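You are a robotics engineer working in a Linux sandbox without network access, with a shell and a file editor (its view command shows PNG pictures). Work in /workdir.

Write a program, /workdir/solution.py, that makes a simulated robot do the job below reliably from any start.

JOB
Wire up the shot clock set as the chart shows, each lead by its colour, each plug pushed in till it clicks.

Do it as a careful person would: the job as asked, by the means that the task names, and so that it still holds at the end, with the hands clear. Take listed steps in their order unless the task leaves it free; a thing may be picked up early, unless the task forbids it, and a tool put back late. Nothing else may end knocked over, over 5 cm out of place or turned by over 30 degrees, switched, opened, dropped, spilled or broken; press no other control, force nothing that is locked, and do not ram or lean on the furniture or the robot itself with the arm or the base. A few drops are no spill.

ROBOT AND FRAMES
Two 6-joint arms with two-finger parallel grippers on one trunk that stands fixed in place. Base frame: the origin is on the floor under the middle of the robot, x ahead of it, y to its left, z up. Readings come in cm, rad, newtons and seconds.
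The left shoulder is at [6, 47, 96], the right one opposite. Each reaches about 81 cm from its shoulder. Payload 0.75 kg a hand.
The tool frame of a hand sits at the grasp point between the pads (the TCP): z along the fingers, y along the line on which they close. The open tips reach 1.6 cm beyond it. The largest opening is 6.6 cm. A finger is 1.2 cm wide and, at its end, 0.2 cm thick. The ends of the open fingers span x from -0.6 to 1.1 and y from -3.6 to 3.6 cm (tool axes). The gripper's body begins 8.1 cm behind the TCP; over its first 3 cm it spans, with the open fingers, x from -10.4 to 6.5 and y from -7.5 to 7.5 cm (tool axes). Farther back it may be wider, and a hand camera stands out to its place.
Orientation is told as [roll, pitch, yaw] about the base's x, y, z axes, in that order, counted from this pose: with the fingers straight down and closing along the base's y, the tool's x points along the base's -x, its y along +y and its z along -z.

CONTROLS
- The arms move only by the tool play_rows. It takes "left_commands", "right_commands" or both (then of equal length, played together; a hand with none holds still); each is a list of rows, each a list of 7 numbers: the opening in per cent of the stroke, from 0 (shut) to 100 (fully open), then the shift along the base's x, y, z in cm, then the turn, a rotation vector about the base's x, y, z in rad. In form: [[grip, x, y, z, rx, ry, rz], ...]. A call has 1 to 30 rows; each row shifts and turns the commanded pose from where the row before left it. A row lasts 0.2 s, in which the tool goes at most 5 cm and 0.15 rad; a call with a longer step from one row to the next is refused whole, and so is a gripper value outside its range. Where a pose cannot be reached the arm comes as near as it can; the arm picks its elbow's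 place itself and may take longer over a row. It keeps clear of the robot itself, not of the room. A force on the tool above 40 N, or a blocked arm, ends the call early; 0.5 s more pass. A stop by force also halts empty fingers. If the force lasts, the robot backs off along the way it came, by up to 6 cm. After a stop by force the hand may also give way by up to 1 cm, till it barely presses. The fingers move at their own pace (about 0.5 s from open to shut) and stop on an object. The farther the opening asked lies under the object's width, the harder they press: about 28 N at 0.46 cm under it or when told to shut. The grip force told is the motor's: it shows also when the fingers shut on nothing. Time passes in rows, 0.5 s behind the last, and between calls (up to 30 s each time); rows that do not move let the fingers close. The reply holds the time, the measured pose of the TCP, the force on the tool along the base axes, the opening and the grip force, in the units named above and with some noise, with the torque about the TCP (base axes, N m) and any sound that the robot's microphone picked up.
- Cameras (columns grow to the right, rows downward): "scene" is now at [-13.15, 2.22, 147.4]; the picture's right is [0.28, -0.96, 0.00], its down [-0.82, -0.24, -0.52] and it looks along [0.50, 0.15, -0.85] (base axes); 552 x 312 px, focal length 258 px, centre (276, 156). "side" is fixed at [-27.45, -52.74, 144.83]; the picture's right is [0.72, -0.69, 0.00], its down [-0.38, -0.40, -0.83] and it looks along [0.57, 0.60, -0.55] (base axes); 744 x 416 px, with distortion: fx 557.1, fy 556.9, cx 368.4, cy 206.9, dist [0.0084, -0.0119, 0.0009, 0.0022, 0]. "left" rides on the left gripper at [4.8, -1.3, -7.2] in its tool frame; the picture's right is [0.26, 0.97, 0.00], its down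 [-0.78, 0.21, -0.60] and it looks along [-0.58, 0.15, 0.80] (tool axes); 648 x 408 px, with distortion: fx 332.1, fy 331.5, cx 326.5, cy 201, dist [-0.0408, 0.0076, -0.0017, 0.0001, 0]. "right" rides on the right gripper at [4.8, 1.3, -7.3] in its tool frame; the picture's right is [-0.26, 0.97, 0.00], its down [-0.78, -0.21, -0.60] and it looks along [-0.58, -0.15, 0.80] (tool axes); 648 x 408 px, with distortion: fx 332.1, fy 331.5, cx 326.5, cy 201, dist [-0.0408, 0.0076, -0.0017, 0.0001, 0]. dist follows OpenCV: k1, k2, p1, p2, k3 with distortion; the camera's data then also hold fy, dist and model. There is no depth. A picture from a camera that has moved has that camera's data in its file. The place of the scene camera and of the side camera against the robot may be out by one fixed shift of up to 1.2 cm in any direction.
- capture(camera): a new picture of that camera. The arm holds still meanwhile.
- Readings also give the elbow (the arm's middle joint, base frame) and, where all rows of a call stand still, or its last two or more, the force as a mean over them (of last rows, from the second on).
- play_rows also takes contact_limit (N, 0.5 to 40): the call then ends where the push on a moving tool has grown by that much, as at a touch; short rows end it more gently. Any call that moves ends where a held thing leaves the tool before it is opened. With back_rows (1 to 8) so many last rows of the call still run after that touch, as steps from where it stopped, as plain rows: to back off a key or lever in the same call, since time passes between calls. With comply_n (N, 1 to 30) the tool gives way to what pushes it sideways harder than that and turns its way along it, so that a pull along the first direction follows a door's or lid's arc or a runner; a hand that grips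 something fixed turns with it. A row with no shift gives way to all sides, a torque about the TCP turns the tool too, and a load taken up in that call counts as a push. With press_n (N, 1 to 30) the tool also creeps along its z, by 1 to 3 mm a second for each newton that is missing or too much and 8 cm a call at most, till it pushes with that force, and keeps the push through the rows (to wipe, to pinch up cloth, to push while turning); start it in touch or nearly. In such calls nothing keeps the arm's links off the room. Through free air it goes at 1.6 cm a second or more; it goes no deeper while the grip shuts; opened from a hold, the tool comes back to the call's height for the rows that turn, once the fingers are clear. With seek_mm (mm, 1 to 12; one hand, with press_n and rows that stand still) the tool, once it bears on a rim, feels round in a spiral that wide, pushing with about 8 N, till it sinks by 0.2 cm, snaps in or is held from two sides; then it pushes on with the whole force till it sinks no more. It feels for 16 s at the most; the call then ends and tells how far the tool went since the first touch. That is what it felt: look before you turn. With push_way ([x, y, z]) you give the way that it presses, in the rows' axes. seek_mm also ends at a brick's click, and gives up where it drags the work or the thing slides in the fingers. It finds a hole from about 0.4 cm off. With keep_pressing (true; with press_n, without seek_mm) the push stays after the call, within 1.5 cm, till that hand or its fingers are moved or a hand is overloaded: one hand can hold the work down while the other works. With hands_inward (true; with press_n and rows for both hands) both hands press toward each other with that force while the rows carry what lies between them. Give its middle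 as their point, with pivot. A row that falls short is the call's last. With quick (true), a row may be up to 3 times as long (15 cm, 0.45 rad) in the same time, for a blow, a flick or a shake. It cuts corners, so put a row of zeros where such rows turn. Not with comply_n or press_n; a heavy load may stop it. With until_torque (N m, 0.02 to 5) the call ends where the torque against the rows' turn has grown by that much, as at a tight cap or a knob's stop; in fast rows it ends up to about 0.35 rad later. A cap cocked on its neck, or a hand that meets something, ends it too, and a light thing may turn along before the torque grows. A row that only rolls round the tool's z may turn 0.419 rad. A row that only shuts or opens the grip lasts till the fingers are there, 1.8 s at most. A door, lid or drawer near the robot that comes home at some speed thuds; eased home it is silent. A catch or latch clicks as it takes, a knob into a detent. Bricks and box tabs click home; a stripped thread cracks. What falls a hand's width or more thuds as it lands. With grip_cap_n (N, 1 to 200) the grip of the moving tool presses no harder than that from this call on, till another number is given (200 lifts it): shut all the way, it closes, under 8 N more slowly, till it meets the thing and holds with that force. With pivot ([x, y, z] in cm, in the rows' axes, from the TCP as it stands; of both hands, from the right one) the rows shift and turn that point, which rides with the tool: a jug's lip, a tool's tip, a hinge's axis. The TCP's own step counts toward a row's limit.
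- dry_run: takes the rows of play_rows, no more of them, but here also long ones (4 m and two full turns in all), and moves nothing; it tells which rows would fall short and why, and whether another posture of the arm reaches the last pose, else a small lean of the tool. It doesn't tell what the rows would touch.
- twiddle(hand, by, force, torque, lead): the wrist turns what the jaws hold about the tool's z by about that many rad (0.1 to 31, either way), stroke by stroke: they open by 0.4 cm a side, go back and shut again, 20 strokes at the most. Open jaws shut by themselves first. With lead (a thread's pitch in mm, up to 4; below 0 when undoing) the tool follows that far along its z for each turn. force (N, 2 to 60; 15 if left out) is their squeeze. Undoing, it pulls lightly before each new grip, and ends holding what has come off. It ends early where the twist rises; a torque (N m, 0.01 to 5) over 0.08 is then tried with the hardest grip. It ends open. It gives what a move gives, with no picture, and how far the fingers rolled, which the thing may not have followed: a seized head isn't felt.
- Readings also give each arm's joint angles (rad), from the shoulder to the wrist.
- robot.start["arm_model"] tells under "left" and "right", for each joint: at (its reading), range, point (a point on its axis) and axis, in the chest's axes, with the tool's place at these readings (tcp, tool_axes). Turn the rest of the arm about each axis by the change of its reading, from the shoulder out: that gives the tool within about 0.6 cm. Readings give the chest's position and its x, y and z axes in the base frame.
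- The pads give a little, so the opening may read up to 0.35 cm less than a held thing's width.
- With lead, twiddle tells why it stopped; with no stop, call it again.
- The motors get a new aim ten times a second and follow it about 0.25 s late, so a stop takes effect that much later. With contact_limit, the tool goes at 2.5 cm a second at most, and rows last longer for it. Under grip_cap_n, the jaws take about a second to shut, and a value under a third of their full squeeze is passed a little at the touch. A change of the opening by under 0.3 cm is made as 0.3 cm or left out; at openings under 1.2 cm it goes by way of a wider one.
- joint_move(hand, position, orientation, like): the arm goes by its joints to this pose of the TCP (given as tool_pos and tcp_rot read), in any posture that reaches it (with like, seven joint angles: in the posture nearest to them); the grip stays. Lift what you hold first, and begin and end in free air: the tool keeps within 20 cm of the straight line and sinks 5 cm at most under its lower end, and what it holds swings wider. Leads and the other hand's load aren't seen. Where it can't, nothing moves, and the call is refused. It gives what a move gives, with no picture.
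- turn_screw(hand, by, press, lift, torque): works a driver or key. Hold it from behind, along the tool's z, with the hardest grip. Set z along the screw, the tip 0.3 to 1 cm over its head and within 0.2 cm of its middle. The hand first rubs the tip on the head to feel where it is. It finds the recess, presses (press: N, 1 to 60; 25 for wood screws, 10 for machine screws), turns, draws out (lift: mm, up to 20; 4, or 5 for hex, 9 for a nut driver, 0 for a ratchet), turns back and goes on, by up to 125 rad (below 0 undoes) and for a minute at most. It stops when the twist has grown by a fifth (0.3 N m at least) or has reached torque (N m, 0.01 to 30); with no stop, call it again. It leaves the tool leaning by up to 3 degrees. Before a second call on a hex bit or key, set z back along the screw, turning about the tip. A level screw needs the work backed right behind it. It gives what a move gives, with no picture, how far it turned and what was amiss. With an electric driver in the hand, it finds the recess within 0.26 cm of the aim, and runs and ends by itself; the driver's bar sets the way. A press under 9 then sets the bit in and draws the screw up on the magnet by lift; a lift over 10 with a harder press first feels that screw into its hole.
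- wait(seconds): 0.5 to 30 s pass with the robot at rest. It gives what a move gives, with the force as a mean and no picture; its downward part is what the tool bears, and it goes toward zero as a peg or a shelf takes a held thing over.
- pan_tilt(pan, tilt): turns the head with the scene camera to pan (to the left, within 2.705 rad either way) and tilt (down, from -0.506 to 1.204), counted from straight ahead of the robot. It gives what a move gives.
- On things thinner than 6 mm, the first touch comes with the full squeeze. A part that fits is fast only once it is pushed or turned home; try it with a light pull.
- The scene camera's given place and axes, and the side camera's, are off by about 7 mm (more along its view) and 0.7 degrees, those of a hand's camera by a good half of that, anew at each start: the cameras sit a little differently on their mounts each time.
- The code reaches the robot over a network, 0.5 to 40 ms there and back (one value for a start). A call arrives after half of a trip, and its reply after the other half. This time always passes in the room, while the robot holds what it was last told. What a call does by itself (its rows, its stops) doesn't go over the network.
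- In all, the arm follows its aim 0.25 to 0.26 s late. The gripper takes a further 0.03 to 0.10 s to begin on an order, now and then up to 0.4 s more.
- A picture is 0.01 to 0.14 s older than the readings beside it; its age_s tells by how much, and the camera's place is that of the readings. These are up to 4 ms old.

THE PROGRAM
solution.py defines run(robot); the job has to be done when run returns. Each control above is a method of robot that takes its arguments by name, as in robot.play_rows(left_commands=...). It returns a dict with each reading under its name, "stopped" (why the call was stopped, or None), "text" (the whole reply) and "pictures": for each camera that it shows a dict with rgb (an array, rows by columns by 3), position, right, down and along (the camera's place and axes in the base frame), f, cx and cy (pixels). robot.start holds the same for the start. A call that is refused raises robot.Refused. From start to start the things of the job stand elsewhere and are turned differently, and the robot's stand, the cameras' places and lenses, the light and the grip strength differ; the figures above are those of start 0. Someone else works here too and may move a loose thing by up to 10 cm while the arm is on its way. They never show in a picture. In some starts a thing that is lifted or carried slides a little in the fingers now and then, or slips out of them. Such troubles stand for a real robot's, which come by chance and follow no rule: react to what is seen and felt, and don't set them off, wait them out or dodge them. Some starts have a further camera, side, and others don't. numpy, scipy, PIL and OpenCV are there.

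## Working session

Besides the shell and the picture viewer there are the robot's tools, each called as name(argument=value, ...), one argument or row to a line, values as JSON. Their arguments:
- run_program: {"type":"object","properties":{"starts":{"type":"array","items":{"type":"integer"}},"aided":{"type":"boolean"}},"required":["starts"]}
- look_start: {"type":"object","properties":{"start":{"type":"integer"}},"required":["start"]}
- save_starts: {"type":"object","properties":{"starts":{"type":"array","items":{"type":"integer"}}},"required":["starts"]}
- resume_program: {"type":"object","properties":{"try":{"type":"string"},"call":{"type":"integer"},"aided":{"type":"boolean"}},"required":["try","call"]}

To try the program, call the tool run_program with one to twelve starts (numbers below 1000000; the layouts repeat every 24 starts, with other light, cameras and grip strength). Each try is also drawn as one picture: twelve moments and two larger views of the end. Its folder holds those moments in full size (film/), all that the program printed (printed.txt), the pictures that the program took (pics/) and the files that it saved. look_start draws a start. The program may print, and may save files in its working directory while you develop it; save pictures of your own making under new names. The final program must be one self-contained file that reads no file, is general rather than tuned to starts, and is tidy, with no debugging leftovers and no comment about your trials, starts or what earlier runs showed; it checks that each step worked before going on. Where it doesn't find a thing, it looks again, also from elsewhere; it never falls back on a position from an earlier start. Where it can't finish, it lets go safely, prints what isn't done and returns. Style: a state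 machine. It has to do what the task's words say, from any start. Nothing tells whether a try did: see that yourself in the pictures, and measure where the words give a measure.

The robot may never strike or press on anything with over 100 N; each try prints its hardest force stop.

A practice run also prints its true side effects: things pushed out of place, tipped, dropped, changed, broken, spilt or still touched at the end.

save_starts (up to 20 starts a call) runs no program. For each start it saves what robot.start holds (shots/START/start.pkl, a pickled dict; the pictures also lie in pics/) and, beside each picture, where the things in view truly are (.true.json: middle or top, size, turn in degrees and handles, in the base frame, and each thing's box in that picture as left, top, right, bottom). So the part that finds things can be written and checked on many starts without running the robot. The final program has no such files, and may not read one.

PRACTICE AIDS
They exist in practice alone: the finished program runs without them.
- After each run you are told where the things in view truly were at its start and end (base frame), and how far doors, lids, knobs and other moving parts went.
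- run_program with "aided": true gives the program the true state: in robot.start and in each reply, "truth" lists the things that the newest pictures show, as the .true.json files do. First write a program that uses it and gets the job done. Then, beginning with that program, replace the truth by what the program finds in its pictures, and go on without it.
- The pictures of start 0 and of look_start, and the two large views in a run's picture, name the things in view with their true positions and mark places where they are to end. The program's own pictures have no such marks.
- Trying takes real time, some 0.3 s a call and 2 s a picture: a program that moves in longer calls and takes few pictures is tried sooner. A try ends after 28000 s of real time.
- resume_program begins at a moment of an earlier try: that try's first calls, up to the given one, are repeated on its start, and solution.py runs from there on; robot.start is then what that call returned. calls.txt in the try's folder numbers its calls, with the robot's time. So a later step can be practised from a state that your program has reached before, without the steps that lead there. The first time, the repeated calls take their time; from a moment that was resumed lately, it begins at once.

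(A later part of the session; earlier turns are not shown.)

```bash
cd /workdir && ls -la . src dev && cat src/10_geometry.py src/20_camera.py
```

```text
.:
total 80
drwxr-xr-x  9 agent agent  4096 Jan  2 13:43 .
drwxr-xr-x 22 root  root   4096 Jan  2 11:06 ..
drwxr-xr-x  2 agent agent  4096 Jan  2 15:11 __pycache__
drwxr-xr-x  2 agent agent  4096 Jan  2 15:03 dev
drwxr-xr-x  2 agent agent  4096 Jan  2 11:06 pics
drwxr-xr-x 34 agent agent  4096 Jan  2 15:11 runs
drwxr-xr-x 42 agent agent  4096 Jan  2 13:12 shots
-rw-r--r--  1 agent agent 41540 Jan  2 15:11 solution.py
drwxr-xr-x  2 agent agent  4096 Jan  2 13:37 src
drwxr-xr-x  3 agent agent  4096 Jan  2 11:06 start0

dev:
total 216500
drwxr-xr-x 2 agent agent      4096 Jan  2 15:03 .
drwxr-xr-x 9 agent agent      4096 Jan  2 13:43 ..
-rw-r--r-- 1 agent agent   1350870 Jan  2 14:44 a.png
-rw-r--r-- 1 agent agent    681697 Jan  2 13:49 a1.png
-rw-r--r-- 1 agent agent    603280 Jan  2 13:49 a2.png
-rw-r--r-- 1 agent agent   3196082 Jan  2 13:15 b.png
-rw-r--r-- 1 agent agent 120723800 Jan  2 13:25 ba.pkl
-rw-r--r-- 1 agent agent      2369 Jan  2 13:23 ba.py
-rw-r--r-- 1 agent agent      1342 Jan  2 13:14 base.py
-rwxr-xr-x 1 agent agent        95 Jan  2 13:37 build.sh
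-rw-r--r-- 1 agent agent      1558 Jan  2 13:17 cam.py
-rw-r--r-- 1 agent agent       630 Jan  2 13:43 crop.py
-rw-r--r-- 1 agent agent      2121 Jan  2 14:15 debug.py
-rw-r--r-- 1 agent agent      2698 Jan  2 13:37 exp1.py
-rw-r--r-- 1 agent agent      4320 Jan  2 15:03 exp10a.py
-rw-r--r-- 1 agent agent       412 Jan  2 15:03 exp10b.py
-rw-r--r-- 1 agent agent      1139 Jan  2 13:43 exp2.py
-rw-r--r-- 1 agent agent      3929 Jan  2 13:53 exp3.py
-rw-r--r-- 1 agent agent      4319 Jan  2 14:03 exp4.py
-rw-r--r-- 1 agent agent       733 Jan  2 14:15 exp5.py
-rw-r--r-- 1 agent agent      4390 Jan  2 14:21 exp6a.py
-rw-r--r-- 1 agent agent      1121 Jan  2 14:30 exp6b.py
-rw-r--r-- 1 agent agent      4235 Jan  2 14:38 exp7.py
-rw-r--r-- 1 agent agent      4236 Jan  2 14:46 exp8.py
-rw-r--r-- 1 agent agent      4237 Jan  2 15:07 exp9a.py
-rw-r--r-- 1 agent agent       541 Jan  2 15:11 exp9b.py
-rw-r--r-- 1 agent agent      6879 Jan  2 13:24 face.py
-rw-r--r-- 1 agent agent      3448 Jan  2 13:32 fing.py
-rw-r--r-- 1 agent agent       636 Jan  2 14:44 flex.py
-rw-r--r-- 1 agent agent       597 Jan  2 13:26 fr.py
-rw-r--r-- 1 agent agent      1003 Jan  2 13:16 geo.py
-rw-r--r-- 1 agent agent       938 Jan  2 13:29 grip.py
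-rw-r--r-- 1 agent agent       977 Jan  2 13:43 j1.py
-rw-r--r-- 1 agent agent      1304 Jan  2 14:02 j2.py
-rw-r--r-- 1 agent agent       775 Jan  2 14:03 j3.py
-rw-r--r-- 1 agent agent      2185 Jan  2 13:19 kin.py
-rw-r--r-- 1 agent agent      1624 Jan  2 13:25 km.py
-rw-r--r-- 1 agent agent      1015 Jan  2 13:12 m.py
-rw-r--r-- 1 agent agent       742 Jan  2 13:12 m2.py
-rw-r--r-- 1 agent agent       623 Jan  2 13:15 mont.py
-rw-r--r-- 1 agent agent       378 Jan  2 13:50 p1.py
-rw-r--r-- 1 agent agent      1443 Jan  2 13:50 p2.py
-rw-r--r-- 1 agent agent       945 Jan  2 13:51 p3.py
-rwxr-xr-x 1 agent agent       165 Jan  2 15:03 pushes.sh
-rw-r--r-- 1 agent agent      2007 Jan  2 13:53 replay.py
-rw-r--r-- 1 agent agent    187482 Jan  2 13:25 res.pkl
-rw-r--r-- 1 agent agent   2677405 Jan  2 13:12 scene0.png
-rw-r--r-- 1 agent agent   2741751 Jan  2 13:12 scene1.png
-rw-r--r-- 1 agent agent   2669898 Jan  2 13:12 scene2.png
-rw-r--r-- 1 agent agent   2740224 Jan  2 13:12 scene3.png
-rw-r--r-- 1 agent agent      1107 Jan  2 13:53 show.py
-rw-r--r-- 1 agent agent   2866700 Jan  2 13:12 side0.png
-rw-r--r-- 1 agent agent   2927349 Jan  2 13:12 side1.png
-rw-r--r-- 1 agent agent   2947275 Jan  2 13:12 side2.png
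-rw-r--r-- 1 agent agent   2959468 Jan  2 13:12 side3.png
-rw-r--r-- 1 agent agent       599 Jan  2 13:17 t1.py
-rw-r--r-- 1 agent agent       564 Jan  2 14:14 tr2.py
-rw-r--r-- 1 agent agent       530 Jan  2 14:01 truth.py
-rw-r--r-- 1 agent agent  72191921 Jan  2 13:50 v006.pkl

src:
total 48
drwxr-xr-x 2 agent agent  4096 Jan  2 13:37 .
drwxr-xr-x 9 agent agent  4096 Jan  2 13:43 ..
-rw-r--r-- 1 agent agent  3806 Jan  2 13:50 10_geometry.py
-rw-r--r-- 1 agent agent  6566 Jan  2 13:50 20_camera.py
-rw-r--r-- 1 agent agent 11166 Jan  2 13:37 30_face.py
-rw-r--r-- 1 agent agent  6428 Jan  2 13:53 40_plug.py
-rw-r--r-- 1 agent agent  6675 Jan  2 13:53 50_arm.py
"""Wires up the shot clock set: seven plugs, each into the socket that the chart gives it.

The hand cameras do all fine work. The printed labels on the set calibrate both arms as they go,
and a model of the plug is fitted to the pictures, on the table and in the fingers.
Lengths are in cm, poses are 4 x 4 matrices, and angles are in rad unless they say degrees.
"""
from dataclasses import dataclass

import cv2
import numpy as np
from scipy.optimize import least_squares
from scipy.spatial.transform import Rotation

# ---------------------------------------------------------------------------- the set and its chart
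# The set's frame: x = 0 is the front of the devices and x goes into them, y runs to the left from
# the middle of their board, z is the height over the floor.

TABLE_Z = 73.0
BOARD_Z = 74.0
SOCKET_Z = 77.6
LABEL_Z = 75.815
SOCKETS = {  # name: (y, label, width of the label)
    "horn INPUT": (33.0, "INPUT", 3.89),
    "clock HORN": (21.5, "HORN", 3.93),
    "clock INPUT": (12.5, "INPUT", 3.89),
    "console ARROW": (2.5, "ARROW", 3.89),
    "console DATA": (-3.5, "DATA", 3.72),
    "console CLOCK": (-9.5, "CLOCK", 3.915),
    "console SWITCH": (-15.5, "SWITCH", 3.88),
    "arrow INPUT": (-30.0, "INPUT", 3.89),
}
DEVICES = {  # name: (low corner, high corner)
    "horn": ((0, 27.5, TABLE_Z), (9, 38.5, 85.5)),
    "clock": ((0, 9, TABLE_Z), (9, 25, 87.5)),
    "console": ((0, -19, TABLE_Z), (9.5, 6, 81)),
    "arrow": ((0, -38, TABLE_Z), (9, -22, 85.5)),
    "board": ((-1.2, -40, TABLE_Z), (10.8, 40, BOARD_Z)),
}

# A plug's frame: x runs toward the tip, from the shoulder where the pin leaves the barrel.
# Each part is a list of (x, radius).
PIN = [(0.0, 0.3175), (2.85, 0.3175), (3.0, 0.18)]
BARREL = [(0.0, 0.757), (-2.75, 0.757), (-3.0, 0.54)]
BOOT = [(-3.0, 0.42), (-4.0, 0.29)]
PIN_LENGTH = PIN[-1][0]
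PLUG_RADIUS = 0.7


# ---------------------------------------------------------------------------- poses

def turn(vector):
    return cv2.Rodrigues(np.asarray(vector, float))[0]


def turn_vector(matrix):
    return Rotation.from_matrix(matrix).as_rotvec()


def pose(position=(0, 0, 0), axes=np.eye(3)):
    result = np.eye(4)
    result[:3, :3], result[:3, 3] = axes, position
    return result


def apply(frame, points):
    return np.asarray(points, float) @ frame[:3, :3].T + frame[:3, 3]


def inverse(frame):
    return pose(-frame[:3, :3].T @ frame[:3, 3], frame[:3, :3].T)


def nudged(frame, step):
    """The frame shifted by step[:3] and turned about its own origin by step[3:]."""
    return pose(frame[:3, 3] + step[:3], turn(step[3:]) @ frame[:3, :3])


def shifted(frame, shift):
    return pose(frame[:3, 3] + shift, frame[:3, :3])


def difference(goal, frame):
    """The step for which nudged(frame, step) is the goal."""
    return np.r_[goal[:3, 3] - frame[:3, 3], turn_vector(goal[:3, :3] @ frame[:3, :3].T)]


def heading(yaw, pitch=0.0, roll=0.0):
    """Axes from degrees; a positive pitch lowers x."""
    return Rotation.from_euler("xyz", [roll, pitch, yaw], degrees=True).as_matrix()


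def yaw_of(frame):
    return float(np.degrees(np.arctan2(frame[1, 0], frame[0, 0])))


def unit(vectors):
    return vectors / (np.linalg.norm(vectors, axis=-1, keepdims=True) + 1e-12)


def cross_matrix(v):
    return np.array([[0, -v[2], v[1]], [v[2], 0, -v[0]], [-v[1], v[0], 0]])


def soften(errors, knee=2.0):
    """Residuals whose squares grow only slowly past the knee, so that outliers count for little."""
    return np.sign(errors) * knee * np.sqrt(np.log1p((errors / knee) ** 2))


FINGERS_DOWN = np.diag([-1.0, 1.0, -1.0])


def hand_axes(yaw, tilt, roll=0.0):
    """The tool's axes for a camera that looks toward yaw, with the fingertips tilted that way."""
    return heading(yaw, 0, roll) @ heading(0, -tilt) @ FINGERS_DOWN


# ---------------------------------------------------------------------------- pictures

class View:
    """A picture with its lens and the pose of its camera."""

    def __init__(self, picture):
        self.rgb = np.asarray(picture["rgb"], np.float32)
        axes = np.array([picture["right"], picture["down"], picture["along"]], float).T
        self.pose = pose(picture["position"], Rotation.from_matrix(axes).as_matrix())
        self.focal = np.array([picture["f"], picture.get("fy", picture["f"])], float)
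        self.centre = np.array([picture["cx"], picture["cy"]], float)
        self.dist = np.array(picture.get("dist", np.zeros(5)), float)
        self.size = np.array(self.rgb.shape[1::-1])

    def project(self, points, camera=None):
        """Pixels of points; camera is the camera's pose in the frame of the points."""
        camera = self.pose if camera is None else camera
        local = (np.asarray(points, float) - camera[:3, 3]) @ camera[:3, :3]
        depth = np.maximum(local[..., 2], 0.05)
        x, y = local[..., 0] / depth, local[..., 1] / depth
        k1, k2, p1, p2, k3 = self.dist
        r2 = np.minimum(x * x + y * y, 3.0)
        gain = 1 + r2 * (k1 + r2 * (k2 + r2 * k3))
        bent = np.stack([x * gain + 2 * p1 * x * y + p2 * (r2 + 2 * x * x),
                         y * gain + 2 * p2 * x * y + p1 * (r2 + 2 * y * y)], -1)
        return bent * self.focal + self.centre

    def rays(self, pixels, camera=None):
        camera = self.pose if camera is None else camera
        lens = np.array([[self.focal[0], 0, self.centre[0]], [0, self.focal[1], self.centre[1]], [0, 0, 1]])
        flat = cv2.undistortPoints(np.asarray(pixels, float).reshape(-1, 1, 2), lens, self.dist)[:, 0]
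        return np.c_[flat, np.ones(len(flat))] @ camera[:3, :3].T

    def at_height(self, pixels, z):
        """Where the pixels' rays meet the level z; far away for rays that do not."""
        rays, eye = self.rays(pixels), self.pose[:3, 3]
        return eye + rays * ((z - eye[2]) / np.minimum(rays[:, 2], -1e-3))[:, None]

    def holds(self, pixels, margin=2):
        return np.all((pixels >= margin) & (pixels <= self.size - 1 - margin), axis=-1)

    def outline(self, solids, camera=None, grow=0):
        """A mask of the convex solids, each given by its corners."""
        camera = self.pose if camera is None else camera
        mask = np.zeros(self.rgb.shape[:2], np.uint8)
        for corners in solids:
            corners = np.asarray(corners, float)
            depth = (corners - camera[:3, 3]) @ camera[:3, 2] - 1.0
            cuts = [a + (b - a) * da / (da - db) for a, da in zip(corners, depth) if da > 0
                    for b, db in zip(corners, depth) if db <= 0]
            ahead = np.array([*corners[depth > 0], *cuts])
            if len(ahead) >= 3:
                hull = cv2.convexHull(self.project(ahead, camera).round().astype(np.int32))
                cv2.fillConvexPoly(mask, hull, 1)
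        return cv2.dilate(mask, np.ones((2 * grow + 1,) * 2, np.uint8)) > 0


def sample(image, pixels):
    """The image's values at a table of pixels."""
    return cv2.remap(image, pixels.astype(np.float32), None, cv2.INTER_LINEAR, borderMode=cv2.BORDER_REPLICATE)


def box_corners(low, high):
    return np.array([(x, y, z) for x in (low[0], high[0]) for y in (low[1], high[1]) for z in (low[2], high[2])], float)


def summit(before, top, after):
    """How far a parabola's summit lies from the middle one of three values."""
    return 0.5 * (before - after) / np.minimum(before - 2 * top + after, -1e-9)


def find_edges(image, pixels, normals, reach, least):
    """The steepest fall (in colour: change) along each normal, within reach: its pixel, and whether there is one."""
    steps = np.arange(-reach - 1.0, reach + 1.1, 0.5)
    profiles = sample(image, pixels[:, None] + steps[:, None] * normals[:, None])
    falls, steps = profiles[:, :-4] - profiles[:, 4:], steps[2:-2]
    if falls.ndim == 3:
        falls = np.linalg.norm(falls, axis=2)
    best = np.argmax(falls * (1 - 0.3 * (steps / reach) ** 2), axis=1)
    inner, rows = best.clip(1, len(steps) - 2), np.arange(len(best))
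    fine = summit(falls[rows, inner - 1], falls[rows, inner], falls[rows, inner + 1]).clip(-1, 1)
    found = (best == inner) & (falls[rows, inner] > least)
    return pixels + (steps[inner] + 0.5 * fine)[:, None] * normals, found


# ---------------------------------------------------------------------------- the fingers in the picture

# Edges of one finger that show against the table, as (from, to, samples); y counts from the pad.
FINGER_EDGES = [((-1.80, 0.438, -3.0), (-0.195, 0.0, 1.6), 14),
                ((-0.195, 0.0, 1.6), (0.805, 0.0, 1.6), 6),
                ((0.805, 0.17, 1.6), (1.53, 1.734, -2.0), 14)]
FINGERTIP = np.array([0.305, 0.0, 1.6])
FINGER_SOLID = np.array([(-0.195, 0, 1.6), (0.805, 0, 1.6), (-0.195, 0.17, 1.6), (0.805, 0.17, 1.6),
                         (-2.7, 0.65, -5.5), (2.35, 0.6, -4.3), (-2.4, 2.6, -4.5), (2.1, 2.6, -3.8),
                         (2.75, 0.65, -5.3), (2.75, 2.7, -5.3)])


def finger_solids(opening):
    return [(FINGER_SOLID + (0, opening / 2, 0)) * (1, side, 1) for side in (-1, 1)]


def fit_mount(views, opening, nominal):
    """The hand camera's pose in the tool frame, from the open fingers' outline, or None."""
    points, along = [], []
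    for side in (-1, 1):
        for start, end, count in FINGER_EDGES:
            line = (np.linspace(start, end, count + 2)[1:-1] + (0, opening / 2, 0)) * (1, side, 1)
            points += list(line)
            along += [side * (line[1] - line[0])] * count
    points, along = np.array(points), np.array(along)
    shades = [-np.minimum(cv2.GaussianBlur(view.rgb.mean(2), (0, 0), 0.8), 150) for view in views]
    project, step = views[0].project, np.zeros(6)
    for reach in (36, 24, 12, 6, 4):
        pixels = project(points, nudged(nominal, step))
        normals = unit(project(points + 0.1 * along, nudged(nominal, step)) - pixels)[:, ::-1] * (1, -1)
        edges = [find_edges(shade, pixels, normals, reach, 15) for shade in shades]

        def misses(trial):
            seen = project(points, nudged(nominal, trial))
            return np.concatenate([((seen - edge) * normals).sum(1)[found] for edge, found in edges])

        spread = np.repeat([0.3, 0.004], 3)
        step = least_squares(lambda trial: np.r_[soften(misses(trial) * 10 / reach, 1.0), trial / spread], step).x
    return nudged(nominal, step) if np.sum(np.abs(misses(step)) < 1) > 0.6 * len(points) else None
```

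```bash
cd /workdir && cat src/30_face.py src/40_plug.py
```

```text
# ---------------------------------------------------------------------------- the labelled front of the set

def arc(x, y, rx, ry, first, last):
    return [(x + rx * np.cos(a), y + ry * np.sin(a)) for a in np.radians(np.linspace(first, last, 13))]


GLYPHS = {  # letter: (advance, strokes) in hundredths of the type size
    "A": (72, [[(9, 0), (36, 66), (63, 0)], [(20, 23), (52, 23)]]),
    "C": (72, [arc(39, 34, 27.5, 29.5, 35, 325)]),
    "D": (72, [[(14, 6), (14, 63), *arc(35, 34.5, 27, 28.5, 90, -90), (14, 6)]]),
    "H": (72, [[(14, 0), (14, 69)], [(58, 0), (58, 69)], [(14, 35), (58, 35)]]),
    "I": (28, [[(14, 0), (14, 69)]]),
    "K": (72, [[(14, 0), (14, 69)], [(60, 69), (14, 24)], [(32, 39), (63, 0)]]),
    "L": (61, [[(14, 69), (14, 6), (58, 6)]]),
    "N": (72, [[(13, 0), (13, 69), (59, 0), (59, 69)]]),
    "O": (78, [arc(39, 34, 27.5, 29.5, 0, 360)]),
    "P": (67, [[(14, 0), (14, 63), *arc(39, 46.5, 17, 16.5, 90, -90), (14, 30)]]),
    "R": (72, [[(14, 0), (14, 63), *arc(43, 47.5, 17, 15.5, 90, -90), (14, 32)], [(42, 32), (62, 0)]]),
    "S": (67, [arc(33, 50, 20, 14, 15, 260) + arc(34, 20, 22, 15, 80, -170)]),
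    "T": (61, [[(1, 63), (60, 63)], [(30.5, 63), (30.5, 0)]]),
    "U": (72, [[(13, 69), *arc(36, 27, 22.5, 22, 180, 360), (58.5, 69)]]),
    "W": (94, [[(7, 69), (26, 2), (47, 67), (68, 2), (87, 69)]]),
}


class Front:
    """A drawing of the sockets' rings and labels, and the search for them in a picture."""

    CELL = 0.04
    LEFT, TOP = 43.0, 84.0
    SHAPE = (360, 2100)

    def __init__(self):
        fine = 4
        cell = self.CELL / fine
        canvas = np.zeros(np.multiply(self.SHAPE, fine), np.uint8)
        self.marks = []  # (y, z, half width, half height) of each ring and letter

        def cells(y, z):
            return np.stack([self.LEFT - y, self.TOP - z], -1) / cell + (fine - 1) / 2

        def stroke(y, z, width):
            line = np.round(16 * cells(y, z)).astype(np.int32)
            cv2.polylines(canvas, [line], False, 255, round(width / cell), cv2.LINE_AA, 4)

        for middle, word, width in SOCKETS.values():
            advances = [GLYPHS[letter][0] - 7.4 * (word[i:i + 2] in ("AT", "TA")) for i, letter in enumerate(word)]
            size, left = width / sum(advances), middle + 0.02 + width / 2
            for letter, advance in zip(word, advances):
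                for line in map(np.array, GLYPHS[letter][1]):
                    stroke(left - size * line[:, 0], LABEL_Z + size * (line[:, 1] - 34.5), 13 * size)
                self.marks.append((left - size * advance / 2, LABEL_Z, 0.55, 0.7))
                left -= size * advance
            (first, top), (last, foot) = cells(middle + np.array([2.5, -2.5]),
                                               LABEL_Z + size * np.array([35, -35])).round().astype(int)
            canvas[:top, first:last] = canvas[foot:, first:last] = 0
            angles = np.linspace(0, 2 * np.pi, 41)
            stroke(middle + 0.41 * np.cos(angles), SOCKET_Z + 0.41 * np.sin(angles), 0.07)
            self.marks.append((middle, SOCKET_Z, 0.6, 0.6))
        drawing = cv2.resize(canvas, self.SHAPE[::-1], interpolation=cv2.INTER_AREA).astype(np.float32)
        self.drawings = {blur: cv2.GaussianBlur(drawing, (0, 0), blur) for blur in (1.0, 1.5, 2.5)}
        rows, columns = np.indices(self.SHAPE)
        self.grid = np.stack([0 * rows, self.LEFT - self.CELL * columns, self.TOP - self.CELL * rows], -1)
        self.grain = np.random.default_rng(0).random(self.SHAPE, np.float32)

    def ink(self, view, camera, hidden):
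        """The thin light strokes of the picture, laid flat on the front; camera is in the set's frame."""
        pixels = view.project(self.grid, camera).astype(np.float32)
        flat = cv2.remap(view.rgb[..., 1:].mean(2), pixels, None, cv2.INTER_CUBIC, borderMode=cv2.BORDER_REPLICATE)
        shown = cv2.remap((~hidden).astype(np.uint8), pixels, None, cv2.INTER_NEAREST)
        strokes = cv2.morphologyEx(cv2.GaussianBlur(flat, (0, 0), 0.7), cv2.MORPH_TOPHAT, np.ones((11, 11), np.uint8))
        return strokes * shown + self.grain

    def match(self, ink, blur, mark, reach):
        """How well a patch of the drawing fits within reach, and the point where it fits best."""
        y, z, half_width, half_height = mark
        column, row = round((self.LEFT - y) / self.CELL), round((self.TOP - z) / self.CELL)
        wide, high, reach = (int(length / self.CELL) for length in (half_width, half_height, reach))
        top, left = max(row - high - reach, 0), max(column - wide - reach, 0)
        window = ink[top:row + high + reach + 1, left:column + wide + reach + 1]
        if window.max() < 7:
            return 0.0, None
        patch = self.drawings[blur][row - high:row + high + 1, column - wide:column + wide + 1]
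        fits = cv2.matchTemplate(window, patch, cv2.TM_CCOEFF_NORMED)
        i, j = np.unravel_index(fits.argmax(), fits.shape)
        if not (0 < i < fits.shape[0] - 1 and 0 < j < fits.shape[1] - 1):
            return 0.0, None
        across = left + wide - column + j + summit(*fits[i, j - 1:j + 2])
        down = top + high - row + i + summit(*fits[i - 1:i + 2, j])
        return fits[i, j], (0.0, y - across * self.CELL, z - down * self.CELL)

    def locate(self, view, camera, spread, hidden):
        """Corrects the camera's pose in the set's frame, which is known with the covariance spread.

        Gives (step, its covariance, the marks that were seen) or None.
        """
        weigh = np.linalg.cholesky(np.linalg.inv(spread)).T

        def solve(points, pixels, noise, step):
            def misses(trial):
                return view.project(points, nudged(camera, trial)) - pixels

            fit = least_squares(lambda trial: np.r_[soften(misses(trial).ravel() / noise), weigh @ trial], step)
            return fit.x, np.linalg.inv(fit.jac.T @ fit.jac), np.linalg.norm(misses(fit.x), axis=1) < 3 * noise

        def refine(step):
            for reach, blur, least, noise in ((0.5, 1.5, 0.6, 1.2), (0.3, 1.0, 0.7, 0.5), (0.2, 1.0, 0.7, 0.3)):
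                guess = nudged(camera, step)
                ink = self.ink(view, guess, hidden)
                pairs = [((0.0, *mark[:2]), point) for mark in self.marks
                         for fit, point in [self.match(ink, blur, mark, reach)] if fit > least]
                if not pairs:
                    return None
                points, seen = np.array(pairs).transpose(1, 0, 2)
                step, covariance, good = solve(points, view.project(seen, guess), noise, step)
            return (step, covariance, points[good]) if good.any() else None

        best = refine(np.zeros(6))
        if best is None or len(best[2]) < 5:
            ink = cv2.GaussianBlur(self.ink(view, camera, hidden), (0, 0), 2.2)
            words = [(middle, LABEL_Z + 0.65, 2.2, 1.7) for middle, _, _ in SOCKETS.values()]
            hits = sorted(((*self.match(ink, 2.5, word, 4.5), word) for word in words), key=lambda hit: -hit[0])
            for fit, point, word in hits[:3]:
                if fit > 0.45:
                    step = solve(np.array([(0.0, *word[:2])]), view.project([point], camera), 0.5, np.zeros(6))[0]
                    other = refine(step)
                    if other is not None and len(other[2]) > max(4, 0 if best is None else len(best[2])):
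                        best = other
        return best


class Survey:
    """A Kalman filter for the pose of the set and for the offsets of both arms' joints."""

    SET_SPREAD = np.array([2.0, 2.5, 0.15, 0.004, 0.012, 0.06])
    JOINT_SPREAD = np.radians([0.8, 0.7, 0.6, 2.5, 2.0, 2.5])
    VIEW_SPREAD = np.repeat([0.06, 0.005], 3)
    DRIFT = np.r_[0.01, 0.01, 0, 0, 0, 0.0002, np.tile(JOINT_SPREAD / 40, 2)]
    JOINTS = {"left": slice(6, 12), "right": slice(12, 18)}

    def __init__(self):
        self.front = Front()
        self.frame = np.eye(4)
        self.offsets = {side: np.zeros(6) for side in self.JOINTS}
        self.covariance = np.diag(np.r_[self.SET_SPREAD, self.JOINT_SPREAD, self.JOINT_SPREAD] ** 2)

    def restart(self, frame):
        """Takes a rough pose of the set and forgets the one known before."""
        self.frame = frame
        self.covariance[:6] = self.covariance[:, :6] = 0
        self.covariance[:6, :6] = np.diag(self.SET_SPREAD ** 2)

    def observe(self, arm, view, hidden, fewest=4):
        """Learns from the labels in a hand camera's view and corrects its pose. Gives the marks seen."""
        tool, jacobian = arm.chain.jacobian(view.joints + self.offsets[arm.side])
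        eye = (tool @ arm.mount)[:3, 3]

        def lever(origin):
            return np.block([[np.eye(3), -cross_matrix(eye - origin)], [np.zeros((3, 3)), np.eye(3)]])

        into_set = np.kron(np.eye(2), self.frame[:3, :3].T)
        pivot = apply(self.frame, (0, 0, SOCKET_Z))
        effect = np.zeros((6, 18))
        effect[:, :6] = -into_set @ lever(pivot)
        effect[:, self.JOINTS[arm.side]] = into_set @ lever(tool[:3, 3]) @ jacobian
        play = into_set @ lever(tool[:3, 3]) * self.VIEW_SPREAD
        self.covariance += np.diag(self.DRIFT ** 2)
        spread = effect @ self.covariance @ effect.T + play @ play.T
        camera = inverse(self.frame) @ tool @ arm.mount
        found = self.front.locate(view, camera, spread, hidden)
        if found is None or len(found[2]) < fewest:
            return np.zeros((0, 3))
        step, covariance, marks = found
        gain = self.covariance @ effect.T @ np.linalg.inv(spread)
        change = gain @ step
        self.covariance -= gain @ (spread - covariance) @ gain.T
        self.frame = nudged(shifted(self.frame, pivot - self.frame[:3, 3]), change[:6]) @ pose((0, 0, -SOCKET_Z))
        for side, joints in self.JOINTS.items():
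            self.offsets[side] += change[joints]
        view.pose = self.frame @ nudged(camera, step)
        return marks

    def socket(self, name):
        """The pose of a plug that is fully in that socket."""
        return self.frame @ pose((0, SOCKETS[name][0], SOCKET_Z))


def find_horn(view):
    """A rough pose of the set, from the red horn in the head camera's view, or None."""
    red = (colour_score(view.rgb, "red") > 0.5).astype(np.uint8)
    red = cv2.morphologyEx(red, cv2.MORPH_OPEN, np.ones((3, 3), np.uint8))
    count, labels, stats, _ = cv2.connectedComponentsWithStats(red)
    corners = box_corners((0, 27.5, BOARD_Z), DEVICES["horn"][1])
    best, best_miss = None, 3.0
    for label in range(1, count):
        left, top, width, height, _ = stats[label]
        seen = np.array([left, top, left + width, top + height]) - 0.5
        middle = view.at_height([(seen[:2] + seen[2:]) / 2], corners[:, 2].mean())[0]
        if not (30 < middle[0] < 90 and abs(middle[1]) < 70):
            continue

        def misses(place):
            pixels = view.project(corners + (*place, 0))
            return np.r_[pixels.min(0), pixels.max(0)] - seen

        fit = least_squares(misses, (middle - corners.mean(0))[:2])
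        if np.abs(fit.fun).mean() < best_miss:
            best, best_miss = pose((*fit.x, 0)), np.abs(fit.fun).mean()
    return best


# ---------------------------------------------------------------------------- plugs in the picture

def colour_score(rgb, colour):
    """About 1 where a pixel has a lead's colour, about 0 on wood and on dark things."""
    red, green, blue = np.moveaxis(cv2.GaussianBlur(rgb, (0, 0), 0.7), -1, 0)
    if colour == "red":
        score = ((red - np.maximum(green, blue)) / (red + 12) - 0.25) / 0.3
    elif colour == "blue":
        score = ((blue - red) / (blue + 15) - 0.15) / 0.35
    elif colour == "yellow":
        score = ((np.minimum(green, red) - blue) / (green + 10) - 0.45) / 0.3 * np.clip((green / (red + 1) - 0.55) / 0.15, 0, 1)
    else:
        score = (np.minimum(np.minimum(red, green), blue) - 100) / 90
    return np.clip(score, 0, 1)


def lathe(profile, sides):
    angles = (np.arange(sides) + 0.5) * 2 * np.pi / sides
    return np.array([(x, radius * np.cos(a), radius * np.sin(a)) for x, radius in profile for a in angles])


PARTS = {"pin": lathe(PIN, 16), "barrel": lathe(BARREL, 8), "boot": lathe(BOOT, 12)}


def contour(view, camera):
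    """The outline of each part of a plug, as its points, their pixels and the outward normals there."""
    eye, covered, result = camera[0, 3], [], {}
    for name, corners in sorted(PARTS.items(), key=lambda part: max(part[1][:, 0].min() - eye, eye - part[1][:, 0].max())):
        flat = view.project(corners, camera).astype(np.float32)
        order = cv2.convexHull(flat, returnPoints=False)[:, 0]
        points, normals = [], []
        for a, b in zip(order, np.roll(order, -1)):
            count = max(1, round(np.linalg.norm(flat[b] - flat[a]) / 2))
            points += [corners[a] + (corners[b] - corners[a]) * (i + 0.5) / count for i in range(count)]
            normals += [unit(flat[b] - flat[a])[::-1] * (1, -1)] * count
        points, normals = np.array(points), np.array(normals)
        pixels = view.project(points, camera)
        shown = view.holds(pixels) & [all(cv2.pointPolygonTest(hull, pixel, True) < -1.5 for hull in covered)
                                      for pixel in map(tuple, pixels)]
        shown &= sample(view.fingers.astype(np.uint8), pixels[None])[0] == 0
        result[name] = points[shown], pixels[shown], normals[shown]
        covered.append(flat[order])
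    return result


def fit_plug(sights, colour, guess, spread, reaches=(8, 5, 3, 2, 2)):
    """Fits the plug's outline to views, each given with its camera's pose in the frame of the guess.

    spread tells how far off the guess may be in its own axes. Gives the pose and the share of
    the barrel's outline that was found there.
    """
    images = [{"barrel": colour_score(view.rgb, colour), "pin": cv2.GaussianBlur(view.rgb, (0, 0), 0.7),
               "boot": -np.minimum(cv2.GaussianBlur(view.rgb.max(2), (0, 0), 0.7), 90)} for view, _ in sights]
    least = {"barrel": 0.2, "boot": 6, "pin": 12}

    def placed(step):
        return guess @ pose(step[:3], turn(step[3:] * (0, 1, 1)) @ turn(step[3:] * (1, 0, 0)))

    step = np.zeros(6)
    for reach in reaches:
        pairs = []
        for (view, camera), image in zip(sights, images):
            for name, (points, pixels, normals) in contour(view, inverse(placed(step)) @ camera).items():
                if len(points) and (name != "pin" or reach <= 3):
                    edges, found = find_edges(image[name], pixels, normals, reach, least[name])
                    if reach <= 2:
                        edges, sharp = find_edges(image["pin"], edges, normals, 2, 8)
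                        found &= sharp
                    pairs.append((name, view, camera, points, edges, normals, found))

        def misses(trial, only=None):
            frame = placed(trial)
            return np.concatenate([[]] + [((view.project(apply(frame, points), camera) - edges) * normals).sum(1)[found]
                                          for name, view, camera, points, edges, normals, found in pairs if only in (None, name)])

        step = least_squares(lambda trial: np.r_[soften(misses(trial) * 4 / reach, 1.0) / 2, trial / spread], step).x
    expected = sum(len(pair[3]) for pair in pairs if pair[0] == "barrel")
    return placed(step), np.sum(np.abs(misses(step, "barrel")) < 1) / max(expected, 12)


# Points about the barrel's middle, with the colour (+1) or its absence (-1) that a plug shows there.
PROBES = [(weight, np.array([(x, y, 0.0) for x in xs for y in ys])) for weight, xs, ys in (
    (1.0, np.linspace(-1.25, 1.25, 6), (-0.5, 0, 0.5)),
    (-0.4, (-1, 0, 1), (-1.15, 1.15)),
    (-0.5, (2.5, 3.0, 3.5, 4.0), (0,)),
    (0.3, (-2.9, -3.3), (0,)))]
BOOT_PROBE = np.array([(-1.9, 0, 0.2), (-2.15, 0, 0.2)])
LYING_SPREAD = np.array([0.6, 0.6, 0.25, 0.4, 0.07, 0.15])
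BARREL_MIDDLE = np.array([-1.5, 0, 0])


def find_plugs(view, colour, z, hidden):
    """The poses of the plugs of a colour that lie at about the height z."""
    score = colour_score(view.rgb, colour) * ~hidden
    dark = np.clip((90 - view.rgb.max(2)) / 35, 0, 1) * ~hidden
    thickness = cv2.distanceTransform((score > 0.5).astype(np.uint8), cv2.DIST_L2, 5)
    rows, columns = np.nonzero(thickness > 2.5)
    if not len(rows):
        return []
    middles = view.at_height(np.c_[columns, rows], z)
    depth = (middles - view.pose[:3, 3]) @ view.pose[:3, 2]
    radius = thickness[rows, columns] * depth / view.focal[0]
    middles = np.unique(np.round(5 * middles[(radius > 0.4) & (radius < 1.3) & (depth < 60)]), axis=0)[:20000] / 5
    if not len(middles):
        return []
    middles[:, 2] = z
    yaws = np.arange(0, 360, 8)

    def mean_at(image, points, yaw):
        return sample(image, view.project(middles[:, None] + points @ heading(yaw).T)).mean(1)

    merit = np.array([sum(weight * mean_at(score, points, yaw) for weight, points in PROBES)
                      + 0.3 * mean_at(dark, BOOT_PROBE, yaw) for yaw in yaws])
    plugs = []
    while merit.max() > 0.9:
        yaw, place = np.unravel_index(merit.argmax(), merit.shape)
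        guess = pose(middles[place], heading(yaws[yaw])) @ pose(-BARREL_MIDDLE)
        plug, share = fit_plug([(view, view.pose)], colour, guess, LYING_SPREAD)
        dbg('      cand', colour, round(merit.max(), 2), round(share, 2), plug[:3, 3], round(yaw_of(plug)))
        if share > 0.55:
            plugs.append(plug)
        merit[:, (np.abs(apply(inverse(guess), middles) - BARREL_MIDDLE) < (2.2, 1.0, 9)).all(1)] = 0
    return plugs
```

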